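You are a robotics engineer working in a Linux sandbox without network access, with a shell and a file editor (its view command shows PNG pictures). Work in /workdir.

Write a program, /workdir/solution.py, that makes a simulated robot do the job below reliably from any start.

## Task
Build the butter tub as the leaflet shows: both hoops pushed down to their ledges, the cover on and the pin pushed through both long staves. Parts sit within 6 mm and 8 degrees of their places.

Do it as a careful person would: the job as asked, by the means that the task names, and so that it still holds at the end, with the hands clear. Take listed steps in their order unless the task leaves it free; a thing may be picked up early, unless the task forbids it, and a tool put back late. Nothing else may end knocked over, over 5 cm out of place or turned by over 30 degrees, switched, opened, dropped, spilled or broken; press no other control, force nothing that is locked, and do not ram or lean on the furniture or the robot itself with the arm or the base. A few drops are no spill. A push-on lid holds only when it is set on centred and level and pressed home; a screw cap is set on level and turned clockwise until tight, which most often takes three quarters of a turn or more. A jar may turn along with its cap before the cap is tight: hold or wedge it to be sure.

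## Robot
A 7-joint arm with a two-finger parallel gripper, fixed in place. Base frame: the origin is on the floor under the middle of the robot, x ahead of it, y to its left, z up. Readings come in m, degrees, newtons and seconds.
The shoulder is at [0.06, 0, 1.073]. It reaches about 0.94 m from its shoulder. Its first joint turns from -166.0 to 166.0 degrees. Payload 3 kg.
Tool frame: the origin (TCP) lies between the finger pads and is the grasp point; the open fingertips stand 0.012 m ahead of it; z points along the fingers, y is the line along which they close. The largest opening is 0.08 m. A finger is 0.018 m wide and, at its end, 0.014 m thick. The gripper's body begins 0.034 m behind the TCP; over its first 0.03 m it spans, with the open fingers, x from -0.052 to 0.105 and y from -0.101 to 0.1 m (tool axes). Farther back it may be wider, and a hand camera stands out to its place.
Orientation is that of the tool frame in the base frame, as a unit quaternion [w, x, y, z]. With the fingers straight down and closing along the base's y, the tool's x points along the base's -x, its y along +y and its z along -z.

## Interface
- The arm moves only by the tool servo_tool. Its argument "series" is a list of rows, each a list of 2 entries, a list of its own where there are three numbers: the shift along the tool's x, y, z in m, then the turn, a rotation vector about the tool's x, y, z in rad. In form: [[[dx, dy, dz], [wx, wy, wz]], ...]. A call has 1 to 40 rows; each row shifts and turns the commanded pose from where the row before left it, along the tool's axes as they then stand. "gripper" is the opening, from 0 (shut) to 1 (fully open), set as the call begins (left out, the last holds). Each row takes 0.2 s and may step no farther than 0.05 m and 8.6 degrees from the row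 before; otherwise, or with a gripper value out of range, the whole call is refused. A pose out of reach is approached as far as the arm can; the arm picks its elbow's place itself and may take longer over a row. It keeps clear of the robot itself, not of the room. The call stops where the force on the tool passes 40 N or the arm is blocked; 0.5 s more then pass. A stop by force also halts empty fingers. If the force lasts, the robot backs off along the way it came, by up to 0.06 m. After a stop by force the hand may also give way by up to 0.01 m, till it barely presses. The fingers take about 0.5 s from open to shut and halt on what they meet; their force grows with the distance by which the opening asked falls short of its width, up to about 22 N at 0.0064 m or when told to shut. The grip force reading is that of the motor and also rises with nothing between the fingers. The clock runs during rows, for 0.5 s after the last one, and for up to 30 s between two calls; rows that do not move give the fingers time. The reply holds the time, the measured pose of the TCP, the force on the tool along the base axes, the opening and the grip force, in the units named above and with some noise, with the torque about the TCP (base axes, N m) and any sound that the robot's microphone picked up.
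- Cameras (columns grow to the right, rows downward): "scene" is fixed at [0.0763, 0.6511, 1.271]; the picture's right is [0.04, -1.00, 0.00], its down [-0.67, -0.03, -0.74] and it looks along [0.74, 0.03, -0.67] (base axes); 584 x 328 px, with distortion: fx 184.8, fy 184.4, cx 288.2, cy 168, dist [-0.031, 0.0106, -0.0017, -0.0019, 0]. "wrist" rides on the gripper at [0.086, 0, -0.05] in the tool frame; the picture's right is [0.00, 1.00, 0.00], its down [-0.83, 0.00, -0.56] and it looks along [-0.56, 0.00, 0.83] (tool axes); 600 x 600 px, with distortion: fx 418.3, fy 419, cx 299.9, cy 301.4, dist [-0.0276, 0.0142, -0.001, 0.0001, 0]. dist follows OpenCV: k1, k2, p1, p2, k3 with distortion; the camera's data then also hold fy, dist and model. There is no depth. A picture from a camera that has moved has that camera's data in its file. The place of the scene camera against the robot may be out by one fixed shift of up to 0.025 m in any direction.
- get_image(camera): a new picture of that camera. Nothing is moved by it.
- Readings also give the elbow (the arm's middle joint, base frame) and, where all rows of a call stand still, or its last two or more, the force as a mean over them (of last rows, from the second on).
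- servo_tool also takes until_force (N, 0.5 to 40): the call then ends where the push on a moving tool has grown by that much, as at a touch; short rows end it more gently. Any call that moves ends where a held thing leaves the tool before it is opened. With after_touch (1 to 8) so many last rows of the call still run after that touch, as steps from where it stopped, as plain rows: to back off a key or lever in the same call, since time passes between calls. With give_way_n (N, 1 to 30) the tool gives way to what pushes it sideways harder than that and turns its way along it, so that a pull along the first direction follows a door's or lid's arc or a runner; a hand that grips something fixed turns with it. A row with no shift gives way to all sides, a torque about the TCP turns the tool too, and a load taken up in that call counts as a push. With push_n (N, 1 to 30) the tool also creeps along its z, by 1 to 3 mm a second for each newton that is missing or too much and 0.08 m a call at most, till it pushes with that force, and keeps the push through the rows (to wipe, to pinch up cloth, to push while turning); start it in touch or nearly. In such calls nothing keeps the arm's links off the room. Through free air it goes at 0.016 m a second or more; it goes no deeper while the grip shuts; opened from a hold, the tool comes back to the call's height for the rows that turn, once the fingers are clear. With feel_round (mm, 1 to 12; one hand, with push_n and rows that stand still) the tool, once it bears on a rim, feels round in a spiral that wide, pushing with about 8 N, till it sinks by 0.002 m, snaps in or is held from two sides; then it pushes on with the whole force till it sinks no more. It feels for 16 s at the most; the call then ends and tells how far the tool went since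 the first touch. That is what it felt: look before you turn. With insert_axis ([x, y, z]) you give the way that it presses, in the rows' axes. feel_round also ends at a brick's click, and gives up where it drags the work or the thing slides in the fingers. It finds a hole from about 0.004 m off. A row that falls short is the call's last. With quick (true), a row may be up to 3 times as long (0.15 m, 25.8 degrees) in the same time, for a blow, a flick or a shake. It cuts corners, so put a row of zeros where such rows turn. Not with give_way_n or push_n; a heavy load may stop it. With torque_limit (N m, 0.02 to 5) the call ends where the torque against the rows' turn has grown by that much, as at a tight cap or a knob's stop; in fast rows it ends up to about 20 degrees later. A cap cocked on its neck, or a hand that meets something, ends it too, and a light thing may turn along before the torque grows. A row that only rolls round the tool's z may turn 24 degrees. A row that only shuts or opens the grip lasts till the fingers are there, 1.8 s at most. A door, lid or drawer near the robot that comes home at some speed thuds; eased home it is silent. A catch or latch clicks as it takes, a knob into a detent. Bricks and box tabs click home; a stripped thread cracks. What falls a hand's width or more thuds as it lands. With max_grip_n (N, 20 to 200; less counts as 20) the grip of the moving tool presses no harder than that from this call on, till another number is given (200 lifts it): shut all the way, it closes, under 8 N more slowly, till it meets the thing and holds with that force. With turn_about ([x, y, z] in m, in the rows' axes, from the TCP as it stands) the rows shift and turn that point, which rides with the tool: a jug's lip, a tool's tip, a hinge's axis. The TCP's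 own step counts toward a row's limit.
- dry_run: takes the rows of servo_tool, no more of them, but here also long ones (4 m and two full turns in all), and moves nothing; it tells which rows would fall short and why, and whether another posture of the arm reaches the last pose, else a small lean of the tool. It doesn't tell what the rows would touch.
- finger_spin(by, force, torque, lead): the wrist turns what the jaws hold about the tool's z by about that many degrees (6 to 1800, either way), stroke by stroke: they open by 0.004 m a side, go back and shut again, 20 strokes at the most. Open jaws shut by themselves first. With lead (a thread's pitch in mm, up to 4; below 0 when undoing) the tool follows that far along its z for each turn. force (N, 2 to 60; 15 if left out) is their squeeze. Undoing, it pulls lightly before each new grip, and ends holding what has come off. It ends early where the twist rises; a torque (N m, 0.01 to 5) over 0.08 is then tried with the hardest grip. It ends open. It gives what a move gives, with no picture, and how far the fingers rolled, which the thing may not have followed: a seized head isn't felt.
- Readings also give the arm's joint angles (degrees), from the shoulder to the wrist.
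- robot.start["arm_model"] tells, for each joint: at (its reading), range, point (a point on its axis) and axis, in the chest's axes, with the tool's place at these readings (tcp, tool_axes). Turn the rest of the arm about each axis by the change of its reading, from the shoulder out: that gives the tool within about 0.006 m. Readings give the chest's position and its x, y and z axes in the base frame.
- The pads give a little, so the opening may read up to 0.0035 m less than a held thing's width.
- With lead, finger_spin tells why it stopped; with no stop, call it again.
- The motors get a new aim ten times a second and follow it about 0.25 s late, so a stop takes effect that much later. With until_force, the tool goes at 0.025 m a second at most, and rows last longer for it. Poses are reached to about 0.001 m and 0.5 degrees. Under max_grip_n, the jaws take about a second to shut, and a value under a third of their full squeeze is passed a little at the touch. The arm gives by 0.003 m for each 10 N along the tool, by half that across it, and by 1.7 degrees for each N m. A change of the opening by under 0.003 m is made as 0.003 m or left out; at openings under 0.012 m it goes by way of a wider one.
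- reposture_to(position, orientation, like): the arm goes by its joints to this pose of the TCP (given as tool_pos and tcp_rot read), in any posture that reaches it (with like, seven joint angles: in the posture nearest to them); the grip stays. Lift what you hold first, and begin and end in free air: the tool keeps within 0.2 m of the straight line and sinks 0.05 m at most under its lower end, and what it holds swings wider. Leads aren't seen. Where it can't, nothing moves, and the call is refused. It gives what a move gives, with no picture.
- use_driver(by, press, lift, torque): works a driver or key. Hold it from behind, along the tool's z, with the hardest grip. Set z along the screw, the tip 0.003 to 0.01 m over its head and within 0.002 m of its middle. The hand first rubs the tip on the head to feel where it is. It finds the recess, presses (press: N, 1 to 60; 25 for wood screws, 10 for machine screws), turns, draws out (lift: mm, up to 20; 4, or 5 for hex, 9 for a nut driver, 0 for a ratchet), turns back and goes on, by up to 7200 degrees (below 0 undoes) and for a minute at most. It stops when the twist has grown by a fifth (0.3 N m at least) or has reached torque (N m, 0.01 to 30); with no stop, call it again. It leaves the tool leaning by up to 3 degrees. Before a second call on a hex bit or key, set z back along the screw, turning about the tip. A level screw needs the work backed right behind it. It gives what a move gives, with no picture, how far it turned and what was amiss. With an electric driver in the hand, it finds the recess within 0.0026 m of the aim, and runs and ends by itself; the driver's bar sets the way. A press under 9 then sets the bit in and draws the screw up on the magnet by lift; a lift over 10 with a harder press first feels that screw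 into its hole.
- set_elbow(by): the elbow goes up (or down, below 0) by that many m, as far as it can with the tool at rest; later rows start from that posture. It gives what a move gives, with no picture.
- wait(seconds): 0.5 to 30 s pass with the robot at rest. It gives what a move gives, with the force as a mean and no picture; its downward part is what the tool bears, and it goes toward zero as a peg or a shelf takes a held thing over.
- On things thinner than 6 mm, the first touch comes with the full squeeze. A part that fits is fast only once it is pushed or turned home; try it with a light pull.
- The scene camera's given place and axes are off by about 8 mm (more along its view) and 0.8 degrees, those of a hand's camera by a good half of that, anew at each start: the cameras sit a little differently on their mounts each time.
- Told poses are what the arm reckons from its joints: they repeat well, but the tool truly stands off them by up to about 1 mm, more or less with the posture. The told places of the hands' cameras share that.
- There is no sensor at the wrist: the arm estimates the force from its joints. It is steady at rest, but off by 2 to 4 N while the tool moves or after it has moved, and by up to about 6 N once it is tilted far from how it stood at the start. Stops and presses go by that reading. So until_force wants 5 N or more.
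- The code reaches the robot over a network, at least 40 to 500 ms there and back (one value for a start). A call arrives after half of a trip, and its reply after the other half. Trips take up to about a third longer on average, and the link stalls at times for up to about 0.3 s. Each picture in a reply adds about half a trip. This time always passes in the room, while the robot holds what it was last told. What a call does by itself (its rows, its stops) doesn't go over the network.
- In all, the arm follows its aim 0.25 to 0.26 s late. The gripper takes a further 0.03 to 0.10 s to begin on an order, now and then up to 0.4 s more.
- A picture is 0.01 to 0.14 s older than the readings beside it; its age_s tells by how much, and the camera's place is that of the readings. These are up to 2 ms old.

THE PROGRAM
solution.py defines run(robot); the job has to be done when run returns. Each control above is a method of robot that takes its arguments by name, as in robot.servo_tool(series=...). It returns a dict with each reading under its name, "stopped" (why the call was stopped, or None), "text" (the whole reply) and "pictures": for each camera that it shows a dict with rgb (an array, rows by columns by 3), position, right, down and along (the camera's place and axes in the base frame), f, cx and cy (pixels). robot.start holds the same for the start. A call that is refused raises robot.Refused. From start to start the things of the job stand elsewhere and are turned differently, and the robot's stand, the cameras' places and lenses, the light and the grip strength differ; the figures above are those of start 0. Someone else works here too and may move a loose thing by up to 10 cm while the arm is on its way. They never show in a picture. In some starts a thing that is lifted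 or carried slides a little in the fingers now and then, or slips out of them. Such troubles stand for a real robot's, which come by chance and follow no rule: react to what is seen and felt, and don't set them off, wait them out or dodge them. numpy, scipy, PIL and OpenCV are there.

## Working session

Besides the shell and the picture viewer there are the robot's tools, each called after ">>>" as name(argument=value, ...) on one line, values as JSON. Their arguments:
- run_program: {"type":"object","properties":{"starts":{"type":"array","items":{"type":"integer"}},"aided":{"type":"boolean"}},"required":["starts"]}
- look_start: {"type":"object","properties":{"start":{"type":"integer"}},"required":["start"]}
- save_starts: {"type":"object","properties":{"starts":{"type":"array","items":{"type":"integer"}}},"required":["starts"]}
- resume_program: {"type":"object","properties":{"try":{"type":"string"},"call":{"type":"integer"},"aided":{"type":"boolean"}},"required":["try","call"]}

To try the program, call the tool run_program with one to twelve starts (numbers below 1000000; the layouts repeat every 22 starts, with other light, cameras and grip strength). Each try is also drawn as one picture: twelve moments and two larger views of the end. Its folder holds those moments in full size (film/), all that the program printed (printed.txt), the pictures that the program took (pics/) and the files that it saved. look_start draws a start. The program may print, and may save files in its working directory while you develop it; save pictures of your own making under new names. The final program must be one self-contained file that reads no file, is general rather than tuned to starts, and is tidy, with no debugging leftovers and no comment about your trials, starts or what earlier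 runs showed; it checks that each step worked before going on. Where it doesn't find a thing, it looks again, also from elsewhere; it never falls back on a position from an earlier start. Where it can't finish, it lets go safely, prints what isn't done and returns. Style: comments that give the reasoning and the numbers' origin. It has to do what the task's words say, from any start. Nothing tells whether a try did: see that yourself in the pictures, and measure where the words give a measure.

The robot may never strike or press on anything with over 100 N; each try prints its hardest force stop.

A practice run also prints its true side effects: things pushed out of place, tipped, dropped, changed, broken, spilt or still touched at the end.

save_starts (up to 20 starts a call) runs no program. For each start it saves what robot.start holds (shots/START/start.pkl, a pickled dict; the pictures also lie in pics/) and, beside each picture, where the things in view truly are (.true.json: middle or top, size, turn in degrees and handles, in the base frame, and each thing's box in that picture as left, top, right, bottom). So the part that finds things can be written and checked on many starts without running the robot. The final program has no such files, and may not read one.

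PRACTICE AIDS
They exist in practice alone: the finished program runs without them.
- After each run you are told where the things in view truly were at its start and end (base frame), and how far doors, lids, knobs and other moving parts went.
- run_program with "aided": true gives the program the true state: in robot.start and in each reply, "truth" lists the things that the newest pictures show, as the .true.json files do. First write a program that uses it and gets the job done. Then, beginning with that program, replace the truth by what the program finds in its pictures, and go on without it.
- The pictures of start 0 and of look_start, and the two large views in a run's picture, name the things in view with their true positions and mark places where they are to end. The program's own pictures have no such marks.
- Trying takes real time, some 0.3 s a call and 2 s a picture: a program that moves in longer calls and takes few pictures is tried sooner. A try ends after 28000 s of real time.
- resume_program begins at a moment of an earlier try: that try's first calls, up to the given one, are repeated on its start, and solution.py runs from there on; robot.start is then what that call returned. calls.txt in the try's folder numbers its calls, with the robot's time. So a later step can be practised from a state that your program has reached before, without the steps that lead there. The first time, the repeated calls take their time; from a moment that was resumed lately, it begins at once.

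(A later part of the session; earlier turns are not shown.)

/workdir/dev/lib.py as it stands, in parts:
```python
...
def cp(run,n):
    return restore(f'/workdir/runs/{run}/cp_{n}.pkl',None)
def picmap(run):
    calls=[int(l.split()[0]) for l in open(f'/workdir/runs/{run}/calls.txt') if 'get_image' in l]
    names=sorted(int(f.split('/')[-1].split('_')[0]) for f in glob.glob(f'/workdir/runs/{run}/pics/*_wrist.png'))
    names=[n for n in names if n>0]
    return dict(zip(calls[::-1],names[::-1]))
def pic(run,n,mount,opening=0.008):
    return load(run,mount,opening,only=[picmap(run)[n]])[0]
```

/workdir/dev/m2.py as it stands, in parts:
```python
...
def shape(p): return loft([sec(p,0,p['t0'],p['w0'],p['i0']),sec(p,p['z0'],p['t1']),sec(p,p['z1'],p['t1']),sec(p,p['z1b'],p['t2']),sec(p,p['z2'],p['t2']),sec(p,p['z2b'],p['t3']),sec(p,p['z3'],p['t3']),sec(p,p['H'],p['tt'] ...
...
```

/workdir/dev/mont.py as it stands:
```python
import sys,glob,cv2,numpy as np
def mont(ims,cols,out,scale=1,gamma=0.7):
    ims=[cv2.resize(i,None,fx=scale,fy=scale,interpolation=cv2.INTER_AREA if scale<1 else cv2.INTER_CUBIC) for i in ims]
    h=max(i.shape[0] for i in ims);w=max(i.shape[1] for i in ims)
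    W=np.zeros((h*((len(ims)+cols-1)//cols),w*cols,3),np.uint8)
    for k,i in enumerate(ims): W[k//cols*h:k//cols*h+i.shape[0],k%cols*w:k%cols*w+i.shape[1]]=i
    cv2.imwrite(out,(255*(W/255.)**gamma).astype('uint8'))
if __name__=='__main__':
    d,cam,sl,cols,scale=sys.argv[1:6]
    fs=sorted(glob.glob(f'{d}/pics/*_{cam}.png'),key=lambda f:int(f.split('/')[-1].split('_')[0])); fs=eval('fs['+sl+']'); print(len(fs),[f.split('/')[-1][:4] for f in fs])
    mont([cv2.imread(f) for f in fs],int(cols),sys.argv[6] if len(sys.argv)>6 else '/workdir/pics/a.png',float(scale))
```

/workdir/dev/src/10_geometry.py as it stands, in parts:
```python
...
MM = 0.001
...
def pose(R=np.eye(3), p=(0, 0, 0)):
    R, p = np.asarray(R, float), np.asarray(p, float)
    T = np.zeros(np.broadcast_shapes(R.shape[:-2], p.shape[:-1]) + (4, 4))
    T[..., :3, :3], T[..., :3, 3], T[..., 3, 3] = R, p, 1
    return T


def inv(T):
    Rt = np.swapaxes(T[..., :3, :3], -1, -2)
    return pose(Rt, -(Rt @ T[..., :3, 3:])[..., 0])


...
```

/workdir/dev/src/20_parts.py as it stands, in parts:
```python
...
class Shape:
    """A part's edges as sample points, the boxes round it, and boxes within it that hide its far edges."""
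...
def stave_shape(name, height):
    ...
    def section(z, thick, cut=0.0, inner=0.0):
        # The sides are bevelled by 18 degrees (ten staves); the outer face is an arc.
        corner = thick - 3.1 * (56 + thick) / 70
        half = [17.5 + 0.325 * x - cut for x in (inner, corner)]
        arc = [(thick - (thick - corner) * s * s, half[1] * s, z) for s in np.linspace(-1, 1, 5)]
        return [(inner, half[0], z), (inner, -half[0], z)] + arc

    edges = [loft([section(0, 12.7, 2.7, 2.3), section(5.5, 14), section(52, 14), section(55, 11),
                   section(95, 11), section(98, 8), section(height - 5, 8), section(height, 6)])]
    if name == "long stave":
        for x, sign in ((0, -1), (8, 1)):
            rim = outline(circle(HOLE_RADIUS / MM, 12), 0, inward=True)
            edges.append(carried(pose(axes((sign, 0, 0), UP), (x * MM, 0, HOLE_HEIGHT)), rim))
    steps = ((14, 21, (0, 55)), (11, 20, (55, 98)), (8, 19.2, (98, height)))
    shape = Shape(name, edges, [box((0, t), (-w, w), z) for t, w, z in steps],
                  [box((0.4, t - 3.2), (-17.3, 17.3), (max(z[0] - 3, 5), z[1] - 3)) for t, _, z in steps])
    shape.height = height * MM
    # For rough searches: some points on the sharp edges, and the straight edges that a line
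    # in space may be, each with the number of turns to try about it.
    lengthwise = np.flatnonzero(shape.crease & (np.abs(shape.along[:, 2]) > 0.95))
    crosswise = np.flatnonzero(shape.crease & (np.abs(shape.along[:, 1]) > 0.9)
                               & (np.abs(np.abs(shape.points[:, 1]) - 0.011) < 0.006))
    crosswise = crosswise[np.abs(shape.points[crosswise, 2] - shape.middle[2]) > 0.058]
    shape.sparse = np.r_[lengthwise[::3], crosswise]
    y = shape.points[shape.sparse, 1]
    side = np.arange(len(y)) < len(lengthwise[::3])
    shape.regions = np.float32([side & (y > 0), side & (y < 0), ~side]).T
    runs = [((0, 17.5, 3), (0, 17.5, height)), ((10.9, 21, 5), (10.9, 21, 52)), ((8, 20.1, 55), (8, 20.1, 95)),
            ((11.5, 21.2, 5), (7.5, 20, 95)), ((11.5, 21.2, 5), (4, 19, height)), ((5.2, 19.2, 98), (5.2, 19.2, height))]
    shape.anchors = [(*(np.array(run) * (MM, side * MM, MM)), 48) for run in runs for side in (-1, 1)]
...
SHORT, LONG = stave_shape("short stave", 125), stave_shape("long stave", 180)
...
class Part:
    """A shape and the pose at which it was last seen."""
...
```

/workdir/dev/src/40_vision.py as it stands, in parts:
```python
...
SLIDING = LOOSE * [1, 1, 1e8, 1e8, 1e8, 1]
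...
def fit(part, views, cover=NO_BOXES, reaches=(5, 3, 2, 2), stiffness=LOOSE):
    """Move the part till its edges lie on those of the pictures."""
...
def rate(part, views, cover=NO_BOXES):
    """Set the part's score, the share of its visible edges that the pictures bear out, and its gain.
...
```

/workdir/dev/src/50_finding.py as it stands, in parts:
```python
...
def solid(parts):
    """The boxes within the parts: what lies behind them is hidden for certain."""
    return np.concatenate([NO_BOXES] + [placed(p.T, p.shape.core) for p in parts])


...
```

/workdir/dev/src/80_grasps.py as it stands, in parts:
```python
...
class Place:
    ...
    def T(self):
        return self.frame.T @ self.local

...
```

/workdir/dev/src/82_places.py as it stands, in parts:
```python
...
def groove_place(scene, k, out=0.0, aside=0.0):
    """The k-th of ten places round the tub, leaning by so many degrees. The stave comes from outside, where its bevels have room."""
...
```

```bash
cd /workdir/dev; cat devkit.py ex/e5.py ex/e6.py build.py lib.py log.sh v.py
```

```text
# ---- development only
import io, os, pickle, time, json
np.set_printoptions(precision=4, suppress=True, linewidth=170)
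SH = {s.name: s for s in (SHORT, LONG, LIGHT_HOOP, DARK_HOOP, COVER, PIN, BOTTOM, BOARD)}


class Counted:
    def __init__(self, robot, n=0):
        self.r, self.n, self.start, self.Refused, self.last, self.truth = robot, n, robot.start, robot.Refused, robot.start, {}

    def __getattr__(self, name):
        f = getattr(self.r, name)

        def g(**kw):
            out = f(**kw)
            self.n += 1
            self.last = out if 'clock' in out else self.last
            return out
        return g


class Saver(pickle.Pickler):
    def persistent_id(self, o):
        if isinstance(o, Shape) and o.name in SH: return ('shape', o.name)
        if isinstance(o, Counted): return ('robot', '')
        if isinstance(o, View): return ('view', '')
        if isinstance(o, type) and o.__name__ in globals() and globals()[o.__name__] is o and o.__module__ == Shape.__module__: return ('class', o.__name__)


def checkpoint(obj, robot, name=''):
    with open(f'cp_{robot.n}.pkl', 'wb') as f:
        Saver(f, 2).dump(obj)
    print('checkpoint', robot.n, name, 't=%.0f' % robot.last['clock'], 'cpu=%.0f' % time.process_time())


def restore(path, robot):
    class Loader(pickle.Unpickler):
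        def persistent_load(self, k):
            return {'shape': lambda: SH[k[1]], 'robot': lambda: robot, 'view': lambda: None, 'class': lambda: globals()[k[1]]}[k[0]]()
    return Loader(open(path, 'rb')).load()


def describe(scene, p):
    T = inv(scene.board.T) @ p.T
    return f"{p.shape.name} s{p.score:.2f} at {(apply(T, p.shape.middle) * 1e3).round(1)} base {p.middle.round(4)} tilt {np.degrees(np.arccos(np.clip(T[2, 2], -1, 1))):.1f} x.up {T[2, 0]:.2f}"


def err(arm, T):
    return f"err {((arm.T[:3, 3] - T[:3, 3]) * 1e3).round(2)} {(to_rotvec(arm.T[:3, :3] @ T[:3, :3].T) / DEG).round(2)} F {arm.force.round(1)} gap {arm.opening * 1e3:.1f} {arm.stopped}"


def trace(robot):
    """Log the main steps without any debugging in the program proper."""
    def t(): return '[%d t%.0f c%.0f]' % (robot.n, robot.last['clock'], time.process_time())
    def loc(scene, T, shape):
        m = apply(inv(scene.board.T) @ T, shape.middle) * 1e3
        return '(%.0f,%.0f,%.0f)' % tuple(m)
    def dT(A, B):
        D = inv(A) @ B
        return f"{(D[:3, 3] * 1e3).round(1)} {(to_rotvec(D[:3, :3]) / DEG).round(1)}"
    def wrap(cls, name, before=None, after=None):
        f = getattr(cls, name)
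        def g(self, *a, **k):
            ctx = before(self, *a, **k) if before else None
            out = f(self, *a, **k)
            if after: after(self, ctx, out, *a, **k)
            return out
        setattr(cls, name, g)
    def b_make(job, move, goals):
        pl = move.plan[1].place if move.plan else None
        print(t(), 'MOVE', move.part.shape.name, loc(job.scene, move.part.T, move.part.shape), 'up', move.part.T[2, :3].round(2), '->', 'slide' if pl is None else getattr(pl.name, 'name', pl.name), loc(job.scene, move.end, move.part.shape), 'c%.1f' % total_cost(move.plan))
    wrap(Job, 'make', b_make)
    wrap(Hand, 'take', lambda h, p, hold, v: print('  take w%.0f' % (hold.width * 1e3), 'at', (hold.grasp[:3, 3] * 1e3).round(0), 'way', hold.grasp[:3, 2].round(2), 'down %.2f' % (hold.T @ hold.grasp)[2, 2], 'shallow' * int(hold.shallow)))
    wrap(Arm, 'feel', None, lambda a, c, out, *g, **k: (a.stopped or out > 1.5e-3) and print('   feel short %.1f F' % (out * 1e3), a.force.round(1), str(a.stopped)[:50]))
    wrap(Hand, 'glance', None, lambda h, c, out, p, v: print('   glance', (apply(out, p.middle) - p.middle).round(4) * 1e3))
    wrap(Hand, 'measure', lambda h: h.grip, lambda h, c, out: print('   ' + t(), 'in hand gap %.1f' % (h.arm.opening * 1e3), bool(out), dT(c, h.grip)))
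    wrap(Scene, 'update', lambda s, p, *a: p.T, lambda s, c, out, p, v, *a: (not out or p not in s.built.values() or p.shape not in STAVES or np.any(np.greater(apart(c, p.T), (0.002, 0.025)))) and print('   update', p.shape.name, out, 's%.2f' % p.score, len(v), dT(c, p.T)))
    wrap(Scene, 'refit_tub', lambda s, *a: s.tub.T, lambda s, c, out, *a: print('   tub', out, 's%.2f' % s.tub.score, dT(c, s.tub.T)))
    wrap(Scene, 'search', None, lambda s, c, out, v: print(t(), 'SEARCH', len(v), 'missing', {k.name: s.missing(k) for k in KIT if s.missing(k)}, 'strays', len(s.strays)))
    wrap(Job, 'seat_stave', None, lambda j, c, out, p: print('  SEATED', place_of(j.scene, p), dT(groove_place(j.scene, place_of(j.scene, p) or 0).T, p.T), 'built', len(j.scene.built), 'scores', [round(float(q.score), 2) for q in j.scene.built.values()]))
    wrap(Hand, 'straighten', lambda h, p, pl: print('  STRAIGHTEN', pl.name, dT(pl.T, p.T)))
    wrap(Arm, 'call', None, lambda a, c, out, ctl, aim, **k: a.stopped and 'changed b' not in str(a.stopped) and print('  ' + t(), 'STOP', ctl, a.force.round(1), a.stopped))
    g = globals(); hp = g['held_pose']
    def held(*a):
        out = hp(*a); print('   held s%.2f' % (out.score if out else 0), end=''); return out
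    g['held_pose'] = held
def run(robot):
    robot = Counted(robot); trace(robot)
    job = Job(robot); scene = job.scene
    scene.survey()
    for p in scene.loose: print(describe(scene, p))
    checkpoint(job, robot)
    troubles = 0
    for n in range(36):
        if len(scene.built) == 10 or troubles > 4: break
        try:
            job.next_stave()
        except Trouble as e:
            print('TROUBLE', e); troubles += 1
            job.recover()
        checkpoint(job, robot)
    if len(scene.built) == 10:
        scene.look_round(scene.tub.middle)
        checkpoint(job, robot)
        job.fit_part(LIGHT_HOOP)
        print([describe(scene, p) for p in scene.parts() if p.shape is LIGHT_HOOP])
        checkpoint(job, robot)
def run(robot):
    robot = Counted(robot, CALL); trace(robot)
    job = restore('/workdir/runs/RUN/cp_CALL.pkl', robot); scene = job.scene
    scene.views = []; job.arm.aim = np.eye(4); job.arm.note(robot.start)
    troubles = 0
    for n in range(26):
        if len(scene.built) == 10 or troubles > 3: break
        try:
            job.next_stave()
        except Trouble as e:
            print('TROUBLE', e); troubles += 1
            job.recover()
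        checkpoint(job, robot)
import glob,sys
src=''.join(open(f).read().rstrip()+'\n\n\n' for f in sorted(glob.glob('/workdir/dev/src/*.py')))
if len(sys.argv)>1:
    ex=open(sys.argv[1]).read()
    if len(sys.argv)>2: ex=ex.replace('RUN',sys.argv[2]).replace('CALL',sys.argv[3])
    src+=open('/workdir/dev/devkit.py').read()+'\n\n'+ex
compile(src,'solution','exec')
open('/workdir/solution.py','w').write(src.rstrip()+'\n')
import glob,json,os,sys,time,pickle
os.environ.setdefault('OMP_NUM_THREADS','1'); os.environ.setdefault('OPENBLAS_NUM_THREADS','1')
for _f in sorted(glob.glob('/workdir/dev/src/*.py')):
    exec(compile(open(_f).read(),_f,'exec'))
from mont import mont
np.set_printoptions(precision=4,suppress=True,linewidth=170)
SCANS=['007_start0','007_start7']+['008_start%d'%s for s in (111,112,113,114,115,119,120,121,123,128)]
def load(run,mount=None,opening=0.08,only=None):
    mount=mount or Mount(); out=[]
    for f in sorted(glob.glob(f'/workdir/runs/{run}/pics/*_wrist.png'),key=lambda f:int(f.split('/')[-1].split('_')[0])):
        name=int(f.split('/')[-1].split('_')[0])
        if only is not None and name not in only: continue
        p=json.load(open(f[:-4]+'.json')); p['rgb']=cv2.imread(f)[...,::-1].copy(); v=View(p,mount,opening); v.name=name; out.append(v)
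    return out
def truth(run): return json.load(open(f'/workdir/runs/{run}/truth.json'))
COLS=[(0,255,255),(255,255,0),(255,0,255),(0,255,0),(0,0,255),(255,128,0),(0,128,255),(255,255,255),(128,255,128),(255,128,128)]
def draw(view,parts,scale=1,centre=None,half=None,lines=(),cover=True,labels=False):
    if centre is None: o=np.zeros(2); size=view.size
    else: o=view.pixels(np.asarray(centre,float))-half; size=np.array([2*half,2*half])
    M=np.array([[scale,0,-o[0]*scale],[0,scale,-o[1]*scale]],float)
    im=cv2.warpAffine(view.rgb[...,::-1].copy(),M,tuple(int(x) for x in size*scale),flags=cv2.INTER_CUBIC)
    def seg(a,b,c):
        a,b=[np.clip((view.pixels(x)-o)*scale*16,-1e6,1e6).astype(int) for x in (a,b)]
        for p,q in zip(a,b): cv2.line(im,tuple(p.tolist()),tuple(q.tolist()),c,1,cv2.LINE_AA,4)
    for k,p in enumerate(parts):
        i=seen(p,view,boxes_of([q for q in parts if q is not p and q.shape not in (BOARD,BOTTOM)]) if cover else NO_BOXES); s=p.shape
        d=s.along[i]*s.length[i,None]*0.3
        seg(apply(p.T,s.points[i]-d),apply(p.T,s.points[i]+d),COLS[k%10])
        if labels:
            u=(view.pixels(p.middle)-o)*scale
            if np.abs(u).max()<1e4: cv2.putText(im,str(k),(int(u[0]),int(u[1])),0,0.5,COLS[k%10],2)
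    if len(lines): seg(lines[:,0],lines[:,1],(0,0,255))
    return im
def scan(r):
    off,tubT,bT,k=pickle.load(open(f'/workdir/runs/{r}/cal.pkl','rb')); m=Mount(); m.offset=off
    return load(r,m)[k:],Part(BOTTOM,tubT),Part(BOARD,bT)
def tcentre(p): return apply(p.T,(0.007,0,p.shape.height/2))
def compare(staves,T,verbose=True):
    T=[x for x in T if x['name'].endswith('stave')]; used=set(); out=[]
    for k,p in enumerate(staves):
        d=[norm(tcentre(p)-x['centre']) for x in T]; j=int(np.argmin(d)); x=T[j]
        tilt=np.degrees(np.arccos(p.T[2,2])); yaw=heading(p.T[:3,0])/DEG
        ok=d[j]<0.004 and x['name']==p.shape.name and abs(tilt-x['tilt'])<2.5
        if ok: used.add(j)
        out.append(f"{k}:{'ok' if ok else 'BAD'} {p.shape.name[0]} s{p.score:.2f} l{getattr(p,'lead',0):.2f} d{d[j]*1e3:.1f} t{tilt:.0f}/{x['tilt']}"+(f" g{p.gain:.0f} b{p.face[0]:.2f} c{p.face[1][0]:.0f},{p.face[1][1]/p.face[1][0]:.2f},{p.face[1][2]/p.face[1][0]:.2f}" if hasattr(p,'face') else ''))
    if verbose: print('  ',' | '.join(out if verbose==2 else [o for o,p in zip(out,staves) if 'BAD' in o or p.score<0.62]))
    miss=[x for j,x in enumerate(T) if j not in used]
    print('   missed',[(x['name'][0],x['centre'],x['tilt']) for x in miss])
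SH={s.name:s for s in (SHORT,LONG,LIGHT_HOOP,DARK_HOOP,COVER,PIN,BOTTOM,BOARD)}
def ref(r): return [Part(SH[n],T) for n,T in pickle.load(open(f'/workdir/runs/{r}/ref.pkl','rb'))]
def residuals(items,key):
    """items: (part, view, cover). key(point mm, along)->group; prints the shift of each group in the part's frame"""
    G={}
    for p,v,cov in items:
        f=matches(p,v,cov,3)
        if not f: continue
        i,P,n,off,cl,_=f; g=pull(v,P,n)@p.T[:3,:3]
        for k,gg,o,c in zip(i,g,off,cl):
            kk=key(p.shape.points[k]*1e3,p.shape.along[k])
            if kk is not None: G.setdefault(kk,[]).append(np.r_[gg,o,c])
    for k in sorted(G):
        A=np.array(G[k]); st,H=robust_step(A[:,:3]*1e-3,A[:,3],A[:,4],np.ones(3)*1,0.7)
        print(k,len(A),'clear %.2f'%A[:,4].mean(),st.round(2),'res %.2f'%np.median(np.abs(A[:,:3]*1e-3@st-A[:,3])[A[:,4]>0.5]) if (A[:,4]>0.5).any() else '')
def planim(b,lines=(),boxes=NO_BOXES,title='',k=430):
    im=np.full((int(.85*k),int(1.4*k),3),255,np.uint8); Bi=inv(b.T)
    px=lambda P:(np.c_[(P[:,0]+.7)*k,(0.55-P[:,1])*k]).astype(np.int32)
    col=lambda z:tuple(int(c) for c in cv2.applyColorMap(np.uint8([[np.clip(z/0.27*255+15,0,255)]]),cv2.COLORMAP_JET)[0,0])
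    for tips in sorted(corners(boxes),key=lambda t:t[:,2].max()):
        X=apply(Bi,tips); cv2.polylines(im,[cv2.convexHull(px(X))],True,col(X[:,2].max()),1)
    for l in lines:
        X=apply(Bi,l); u=px(X); cv2.line(im,tuple(u[0].tolist()),tuple(u[1].tolist()),col(X[:,2].mean()),1,cv2.LINE_AA)
    u=px(apply(Bi,SHOULDER[None]))[0]; cv2.circle(im,tuple(u.tolist()),int(.79*k),(200,200,200))
    cv2.putText(im,title,(5,15),0,0.5,(0,0,0)); cv2.rectangle(im,(0,0),(im.shape[1]-1,im.shape[0]-1),(0,0,0)); return im
exec(compile(open('/workdir/dev/devkit.py').read(),'devkit','exec'))
def cp(run,n):
    return restore(f'/workdir/runs/{run}/cp_{n}.pkl',None)
def picmap(run):
    calls=[int(l.split()[0]) for l in open(f'/workdir/runs/{run}/calls.txt') if 'get_image' in l]
    names=sorted(int(f.split('/')[-1].split('_')[0]) for f in glob.glob(f'/workdir/runs/{run}/pics/*_wrist.png'))
    names=[n for n in names if n>0]
    return dict(zip(calls[::-1],names[::-1]))
def pic(run,n,mount,opening=0.008):
    return load(run,mount,opening,only=[picmap(run)[n]])[0]
#!/bin/bash
# log.sh RUN [pattern]
grep -v '^checkpoint' /workdir/runs/$1/printed.txt | sed 's/stopped in row.*changed.*/touch/' | cut -c1-${W:-140} | grep -E "${2:-.}"
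from lib import *
run=sys.argv[1]; m=picmap(run)
ims=[]
for c in sys.argv[2:]:
    im=cv2.imread(f'/workdir/runs/{run}/pics/{m[int(c)]:03d}_wrist.png'); cv2.putText(im,c,(5,25),0,0.8,(0,0,255),2); ims.append(im)
mont(ims,3,'/workdir/pics/a.png',1,0.75 if len(ims)>2 else 1)
```

```bash
cd /workdir/dev; ./log.sh 020_start0 'SEATED|TROUBLE|MOVE|SEARCH|update|tub|STRAI' | tail -75; grep get_image ../runs/020_start0/calls.txt | awk '{print $1}' | tr '\n' ' ' | tail -c 700
```

```text
  SEATED 4 [-0.9  0.9 -0.3] [ 0.   0.  -0.2] built 4 scores [0.55, 0.42, 0.51, 0.47]
[385 t620 c39] MOVE short stave (-326,54,63) up [0. 0. 1.] -> 2 (20,60,68) c0.5
   update short stave True s0.73 2 [-0.3  0.1 -0.6] [-0.1 -0.1  0.1]
   tub True s0.67 [0.2 0.4 0. ] [ 0.  -0.  -0.3]
   tub True s0.47 [-0.2 -0.4 -0. ] [-0. -0. -0.]
   update short stave True s0.66 2 [-1.2 -0.1 -0.4] [-0.  -0.6  1.2]
  SEATED 2 [-1.  -0.4 -0.5] [-0.1  0.1  1.3] built 5 scores [0.66, 0.39, 0.52, 0.51, 0.45]
[420 t677 c40] MOVE short stave (-320,-135,62) up [-0.  0.  1.] -> 3 (-20,60,68) c0.5
   update short stave True s0.60 2 [-0.1 -0.2  0.2] [-0.1 -0.1  0.1]
   tub True s0.60 [-0.4  0.6 -0. ] [-0.  0.  0.]
   tub True s0.32 [0. 0. 0.] [0. 0. 0.]
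   update short stave True s0.57 2 [-0.5 -0.7  0.4] [-0.3 -0.7 -1. ]
   update short stave True s0.59 2 [-0.8 -2.   0.6] [-0.3  0.3 -0.5]
   update short stave True s0.38 2 [-0.1 -0.3 -0.1] [-0.1 -0.5  1.8]
   update short stave True s0.52 2 [ 1.6  1.5 -0. ] [ 0.7 -0.3  1.2]
  SEATED 3 [-1.5 -0.9 -0.1] [-0.1  0.1 -1. ] built 6 scores [0.57, 0.59, 0.38, 0.52, 0.53, 0.5]
[459 t742 c42] MOVE short stave (-374,-134,62) up [-0.  0.  1.] -> 6 (-52,-38,68) c1.6
   update short stave True s0.52 2 [-1.5 -0.8  0.7] [-0.5  0.1  0.8]
   tub True s0.49 [-0.1  0.  -0. ] [-0.   0.   0.8]
   tub True s0.53 [ 0.4 -0.8  0. ] [ 0.   0.  -0.5]
   update short stave True s0.55 2 [-1.5  1.5 -0.9] [ 1.2 -1.6 -0.9]
   update short stave True s0.72 2 [ 4.9  4.7 -0.1] [ 2.3 -1.9  2.4]
   update short stave True s0.44 2 [ 6.7 -4.  -0.2] [-2.9 -2.9 -1.4]
   update short stave True s0.45 2 [-0.7 -1.2  0.2] [-0.3  0.8 -3.2]
   update short stave True s0.43 2 [-2.7 -1.9  0.2] [-0.6  1.2 -1.8]
   tub True s0.46 [-0.4 -0.  -0. ] [0. 0. 0.]
   update light hoop True s0.57 6 [ 0.2 -0.2 -0.1] [-0.2  0.1 -0. ]
   update pin True s0.44 6 [-0.2  1.1 -0.6] [ 0.6 -0.1  2.7]
   update short stave True s0.57 4 [-4.4 -4.8  1.2] [-2.3  1.8 -1.9]
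   update short stave False s0.44 5 [0. 0. 0.] [-0. -0. -0.]
   update short stave False s0.45 6 [0. 0. 0.] [0. 0. 0.]
   update long stave False s0.38 4 [0. 0. 0.] [0. 0. 0.]
[516 t829 c49] SEARCH 7 missing {'long stave': 1, 'short stave': 2} strays 0
  SEATED 6 [-1.5  1.1 -0.4] [ 0.  -0.  -0.1] built 4 scores [0.57, 0.5, 0.38, 0.52]
   tub True s0.39 [0. 0. 0.] [0. 0. 0.]
   update light hoop True s0.62 6 [-0.3 -0.1  0.2] [0.2 0.1 0. ]
   update dark hoop True s0.76 4 [ 0.1 -0.2 -0.1] [ 0.  -0.1  0. ]
   update cover True s0.68 6 [-0.1 -0.1 -0.4] [-0.  -0.1 -0.2]
   update short stave True s0.71 6 [-0.1  0.2 -0.4] [ 0.3 -0.1 -2.2]
   update short stave True s0.80 6 [-0.   0.6  0.1] [0.3 0.1 0.6]
   update short stave True s0.76 6 [-0.1 -0.  -0.5] [ 0.3  0.1 -0.3]
   update pin True s0.48 6 [ 0.6 -0.1  0.4] [-0.2 -0.  -0. ]
   update short stave False s0.38 5 [0. 0. 0.] [ 0. -0.  0.]
[577 t907 c56] SEARCH 20 missing {'long stave': 1, 'short stave': 3} strays 1
TROUBLE no long stave can be taken
   tub True s0.35 [0. 0. 0.] [0. 0. 0.]
   update light hoop True s0.60 6 [ 0.2  0.1 -0.2] [-0.  -0.1  0. ]
   update dark hoop True s0.69 5 [-0.2  0.3  0.4] [0.  0.2 0. ]
   update cover True s0.64 5 [-0. -0.  0.] [ 0.1  0.  -0.1]
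   update short stave True s0.73 6 [-0.2 -0.  -0. ] [ 0.  -0.   0.1]
   update short stave True s0.74 6 [-0.2 -0.   0. ] [ 0. -0.  0.]
   update short stave True s0.77 6 [-0.1  0.1  0.1] [ 0.  -0.  -0.2]
   update pin True s0.47 6 [ 0.  -0.3  0. ] [-0.1 -0.  -2. ]
[638 t984 c64] SEARCH 20 missing {'long stave': 1, 'short stave': 3} strays 0
TROUBLE no long stave can be taken
   tub True s0.36 [0. 0. 0.] [0. 0. 0.]
   update light hoop True s0.59 6 [-0.1  0.1  0. ] [ 0.1 -0.   0. ]
   update dark hoop True s0.71 5 [-0.  -0.2  0. ] [-0.  0. -0.]
   update cover True s0.65 5 [ 0.1 -0.   0. ] [0.  0.2 0.1]
   update short stave True s0.71 6 [0.3 0.1 0.1] [-0.   0.   0.1]
   update short stave True s0.77 6 [-0.1 -0.  -0. ] [ 0.1 -0.1 -0. ]
   update short stave True s0.75 6 [0.1 0.  0. ] [-0.   0.  -0.2]
   update pin True s0.46 6 [-0.   0.2  0.1] [ 0.  -0.  -4.1]
[699 t1063 c71] SEARCH 20 missing {'long stave': 1, 'short stave': 3} strays 0
TROUBLE no long stave can be taken
   tub True s0.37 [0. 0. 0.] [0. 0. 0.]
   update light hoop True s0.59 6 [ 0.  -0.2 -0.1] [-0.  0.  0.]
   update dark hoop True s0.70 5 [-0.   0.  -0.1] [ 0.1 -0.  -0. ]
   update cover True s0.62 5 [-0.2 -0.1 -0.4] [-0.1 -0.3  0.1]
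   update short stave True s0.70 6 [-0.1 -0.1 -0. ] [-0.   0.   0.1]
   update short stave True s0.75 6 [0.5 0.2 0. ] [ 0.  -0.  -0.1]
   update short stave True s0.76 6 [ 0.1 -0.1 -0.2] [-0.  -0.1  0.3]
   update pin True s0.46 6 [ 0.1 -0.1  0.1] [-0.   0.  -0.1]
[760 t1140 c78] SEARCH 20 missing {'long stave': 1, 'short stave': 3} strays 1
TROUBLE no long stave can be taken
63 66 69 72 75 78 81 84 87 90 93 96 101 108 113 119 122 126 132 135 139 142 145 148 151 154 157 160 163 167 174 178 185 188 192 199 204 212 215 219 226 232 240 243 248 255 260 266 271 276 279 283 290 296 305 310 315 318 322 329 334 343 348 352 357 363 370 376 382 385 390 393 397 404 410 416 420 424 429 435 442 448 454 459 462 467 471 478 481 489 494 498 501 504 507 510 513 516 519 522 525 528 531 534 537 540 543 547 550 553 556 559 562 565 568 571 574 577 580 583 586 589 592 595 598 601 604 608 611 614 617 620 623 626 629 632 635 638 641 644 647 650 653 656 659 662 665 669 672 675 678 681 684 687 690 693 696 699 702 705 708 711 714 717 720 723 726 730 733 736 739 742 745 748 751 754 757 760 
```

```bash
cd /workdir/dev; python v.py 020_start0 489 494 498 501 507 513
```

```text
(no output)
```

View /workdir/pics/a.png

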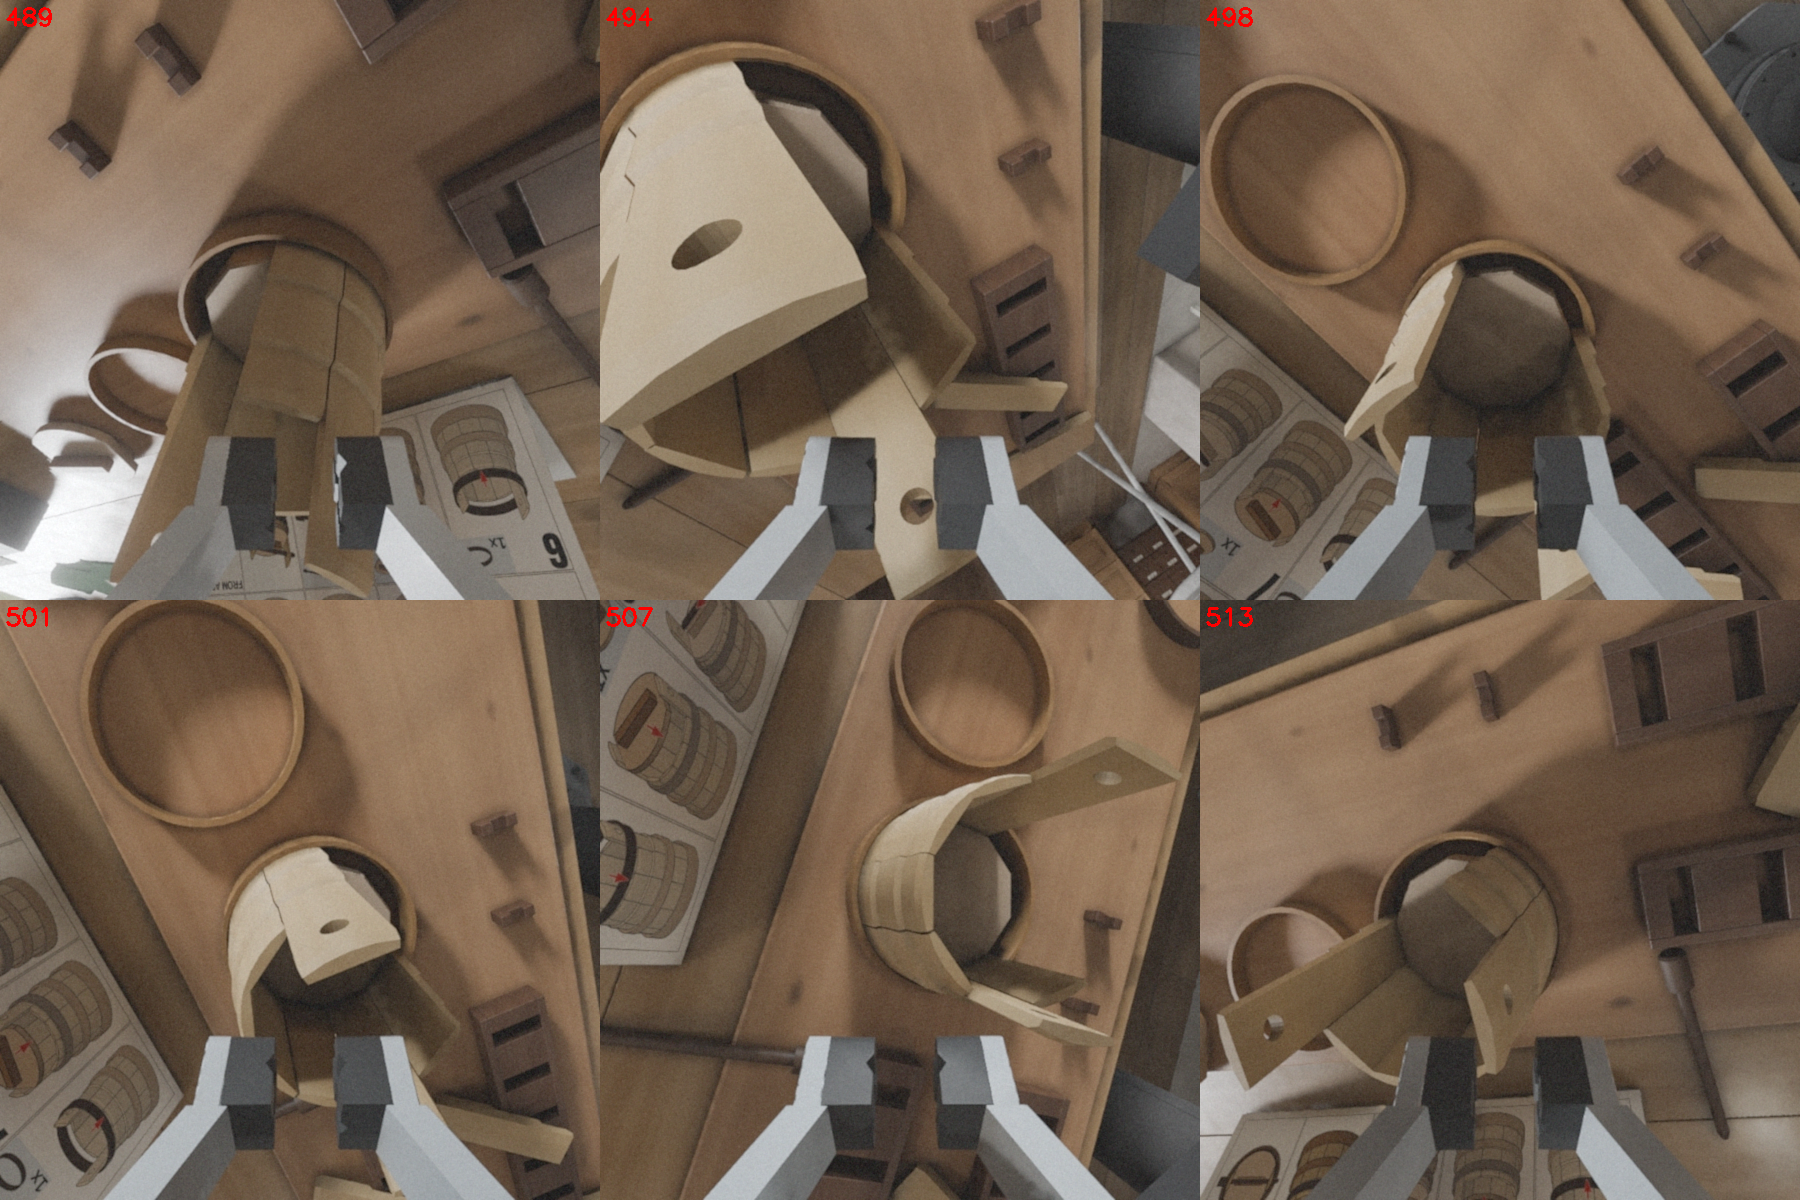

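```bash
cd /workdir/dev; python - <<'E'
import re
s=open('src/20_parts.py').read()
s=s.replace("""    shape.height = height * MM
""","""    shape.height = height * MM
    # In the tub the joints between staves hardly show, so there it is known by what stands free: its top.
    edges = np.concatenate(edges)
    shape.crown = Shape(name, [edges[(edges[:, :2, 2].min(1) > 119 * MM) & ((height > 125) | (np.abs(edges[:, 0, 1] - edges[:, 1, 1]) > 5 * MM))]],
                        shape.boxes, shape.core, step=0.004)
""")
s=s.replace("section(95, 11), section(98, 8), section(height - 5, 8), section(height, 6)])]","section(95, 11), section(98, 8), section(height - 5, 8), section(height, 6)])]")
open('src/20_parts.py','w').write(s)
E
cat > t3.py <<'E'
from lib import *
run='020_start0'; job=cp(run,459); sc=job.scene; m=job.arm.mount
print(len(SHORT.crown.points),len(LONG.crown.points))
pm=picmap(run)
def test(calls,built):
    V=[pic(run,c,m,0.013) for c in calls]
    parts={k:Part(SHORT if k%5 else LONG,groove_place(sc,k).T) for k in range(10)}
    out=[]
    for k,p in parts.items():
        cover=solid([parts[j] for j in built if j!=k])
        T0=p.T@pose(p=(-0.7*MM,0,0))
        c=rate(fit(Part(p.shape.crown,T0),V,cover,(5,3,2),SLIDING*[1,1,1,1,1,4]),V,cover)
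        d=(inv(T0)@c.T)[:2,3]*1e3
        out.append(f"{k}{'*' if k in built else ' '}s{c.score:.2f} L{c.shown:4.0f} {d[0]:4.1f},{d[1]:4.1f}")
    print(calls[:3]); print('  '+' | '.join(out[:5])+'\n  '+' | '.join(out[5:]))
B=[5,0,1,4,2,3,6]
test([489,494],B); test([498,501,504,507,510,513,516],B)
for c in (498,501,504,507,510): test([c],B)
test([454,459],B[:6]); test([416,420],B[:5]); test([382,385],B[:4]); test([343,348],B[:3]); test([305,310],B[:2])
E
python t3.py
```

```text
25 58
[489, 494]
  0*s0.59 L 867  0.9,-0.3 | 1*s0.24 L  53  0.4,-0.1 | 2*s0.38 L 138 -0.5,-0.8 | 3*s0.78 L 199 -0.7,-0.6 | 4*s0.43 L  24 -1.1, 0.8
  5*s0.16 L 128  0.3, 0.0 | 6*s0.43 L 320 -0.4, 2.4 | 7 s0.10 L 305 -0.4,-1.6 | 8 s0.09 L 352 -0.1,-1.6 | 9 s0.14 L 349  0.6, 0.2
[498, 501, 504]
  0*s0.45 L1694  0.6,-0.7 | 1*s0.63 L 710 -0.1,-0.5 | 2*s0.86 L 476 -0.8,-1.4 | 3*s0.63 L 468 -1.2,-0.8 | 4*s0.46 L 464 -1.1, 1.4
  5*s0.49 L 836 -0.3, 1.4 | 6*s0.47 L 632 -0.5, 1.5 | 7 s0.11 L 960  0.8, 2.5 | 8 s0.04 L 996 -0.4, 0.3 | 9 s0.08 L 897  0.4, 1.4
[498]
  0*s0.75 L 292  0.6,-0.9 | 1*s0.45 L  40 -0.3, 0.0 | 2*s0.54 L  37 -0.7,-1.6 | 3*s0.00 L   0  0.0, 0.0 | 4*s0.56 L  61 -1.3, 0.8
  5*s0.00 L   0  0.0, 0.0 | 6*s0.00 L   0  0.0, 0.0 | 7 s0.37 L 160  1.0, 3.1 | 8 s0.05 L 146  0.1, 0.8 | 9 s0.04 L 151  0.5,-0.4
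[501]
  0*s0.67 L 318  0.6,-0.6 | 1*s0.77 L 144 -0.1,-0.8 | 2*s0.49 L  47 -0.6,-1.1 | 3*s0.39 L  20 -0.9, 0.2 | 4*s0.40 L  44 -1.1, 0.7
  5*s0.00 L   0  0.0, 0.0 | 6*s0.28 L  67 -0.5, 1.1 | 7 s0.08 L 121  0.1,-0.6 | 8 s0.09 L 159  1.2, 0.3 | 9 s0.18 L 131 -0.1,-0.1
[504]
  0*s0.67 L 281  0.8,-0.7 | 1*s0.82 L 148 -0.1,-0.6 | 2*s0.80 L 150 -0.9,-1.2 | 3*s0.66 L 134 -1.3,-0.4 | 4*s0.24 L  76 -0.9,-2.0
  5*s0.00 L   0  0.0, 0.0 | 6*s0.48 L  52 -0.5, 1.8 | 7 s0.08 L 129  0.9, 0.9 | 8 s0.22 L 124 -1.0, 0.1 | 9 s0.11 L  76 -0.2, 1.4
[507]
  0*s0.55 L 269  1.2,-0.7 | 1*s0.68 L 155  0.3,-1.8 | 2*s0.80 L 142 -0.7,-1.5 | 3*s0.63 L 152 -1.3,-0.3 | 4*s0.78 L 141 -1.9, 0.8
  5*s0.64 L 285 -1.2, 1.7 | 6*s0.51 L 119 -0.8, 1.6 | 7 s0.13 L 126 -1.1,-0.0 | 8 s0.11 L 129  1.5,-1.6 | 9 s0.00 L 126  0.0, 0.0
[510]
  0*s0.41 L 136 -0.7,-0.1 | 1*s0.77 L 123 -0.6, 0.1 | 2*s0.61 L  76 -0.7,-1.3 | 3*s0.72 L 102 -0.7, 0.4 | 4*s0.80 L 150 -0.9, 1.2
  5*s0.56 L 311 -0.3, 0.6 | 6*s0.42 L 106 -0.4, 0.6 | 7 s0.04 L 133 -0.7,-0.3 | 8 s0.00 L 124 -0.6, 0.0 | 9 s0.00 L 129  0.1, 0.0
[454, 459]
  0*s0.16 L 597 -0.2, 0.7 | 1*s0.81 L 175  0.8,-0.6 | 2*s0.81 L 188 -0.0,-1.8 | 3*s0.71 L 288 -0.5,-0.8 | 4*s0.46 L 375 -1.1, 1.1
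  5*s0.39 L 478 -0.7, 0.3 | 6 s0.06 L 248 -0.2,-0.3 | 7 s0.02 L  68 -0.5,-0.3 | 8 s0.23 L 178 -0.0, 0.7 | 9 s0.10 L 290 -0.3,-0.3
[416, 420]
  0*s0.55 L 731  0.1,-1.1 | 1*s0.71 L 286 -0.4,-0.6 | 2*s0.39 L 302 -0.3,-0.6 | 3 s0.10 L 371  0.9, 0.3 | 4*s0.40 L 421 -0.8, 1.2
  5*s0.39 L 201 -0.9, 1.7 | 6 s0.05 L 361 -0.9, 3.8 | 7 s0.03 L 380 -0.3,-0.1 | 8 s0.07 L 469  0.1,-1.0 | 9 s0.10 L 497 -0.5,-1.4
[382, 385]
  0*s0.65 L 824  0.5,-0.9 | 1*s0.44 L  99 -0.0,-2.9 | 2 s0.08 L 180  0.0, 1.4 | 3 s0.02 L 243  1.3, 0.1 | 4*s0.68 L 322 -1.1, 1.8
  5*s0.57 L 786 -0.2, 0.2 | 6 s0.08 L 266  0.1, 1.0 | 7 s0.04 L 235  0.3,-0.5 | 8 s0.07 L 387 -0.3,-0.1 | 9 s0.08 L 331  0.5,-1.9
[343, 348]
  0*s0.48 L 767  0.4,-0.3 | 1*s0.72 L 315 -0.4, 1.6 | 2 s0.12 L 356  1.5, 2.9 | 3 s0.09 L 435 -0.4, 1.1 | 4 s0.06 L 484  0.2,-2.4
  5*s0.32 L 118  0.1,-0.9 | 6 s0.06 L 352  0.3, 0.3 | 7 s0.04 L 399 -0.4, 0.6 | 8 s0.07 L 192 -0.9, 0.0 | 9 s0.07 L 237 -1.4,-0.2
[305, 310]
  0*s0.55 L 538 -0.2,-0.2 | 1 s0.08 L 250 -0.2,-1.2 | 2 s0.08 L 262 -0.2, 1.2 | 3 s0.04 L 216  0.3, 0.0 | 4 s0.13 L 158 -1.1,-1.0
  5*s0.56 L 895 -0.3, 1.3 | 6 s0.15 L 361 -0.2, 0.3 | 7 s0.08 L 420  0.3,-1.3 | 8 s0.01 L 288  0.6, 0.0 | 9 s0.17 L 315  0.6, 1.9
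```

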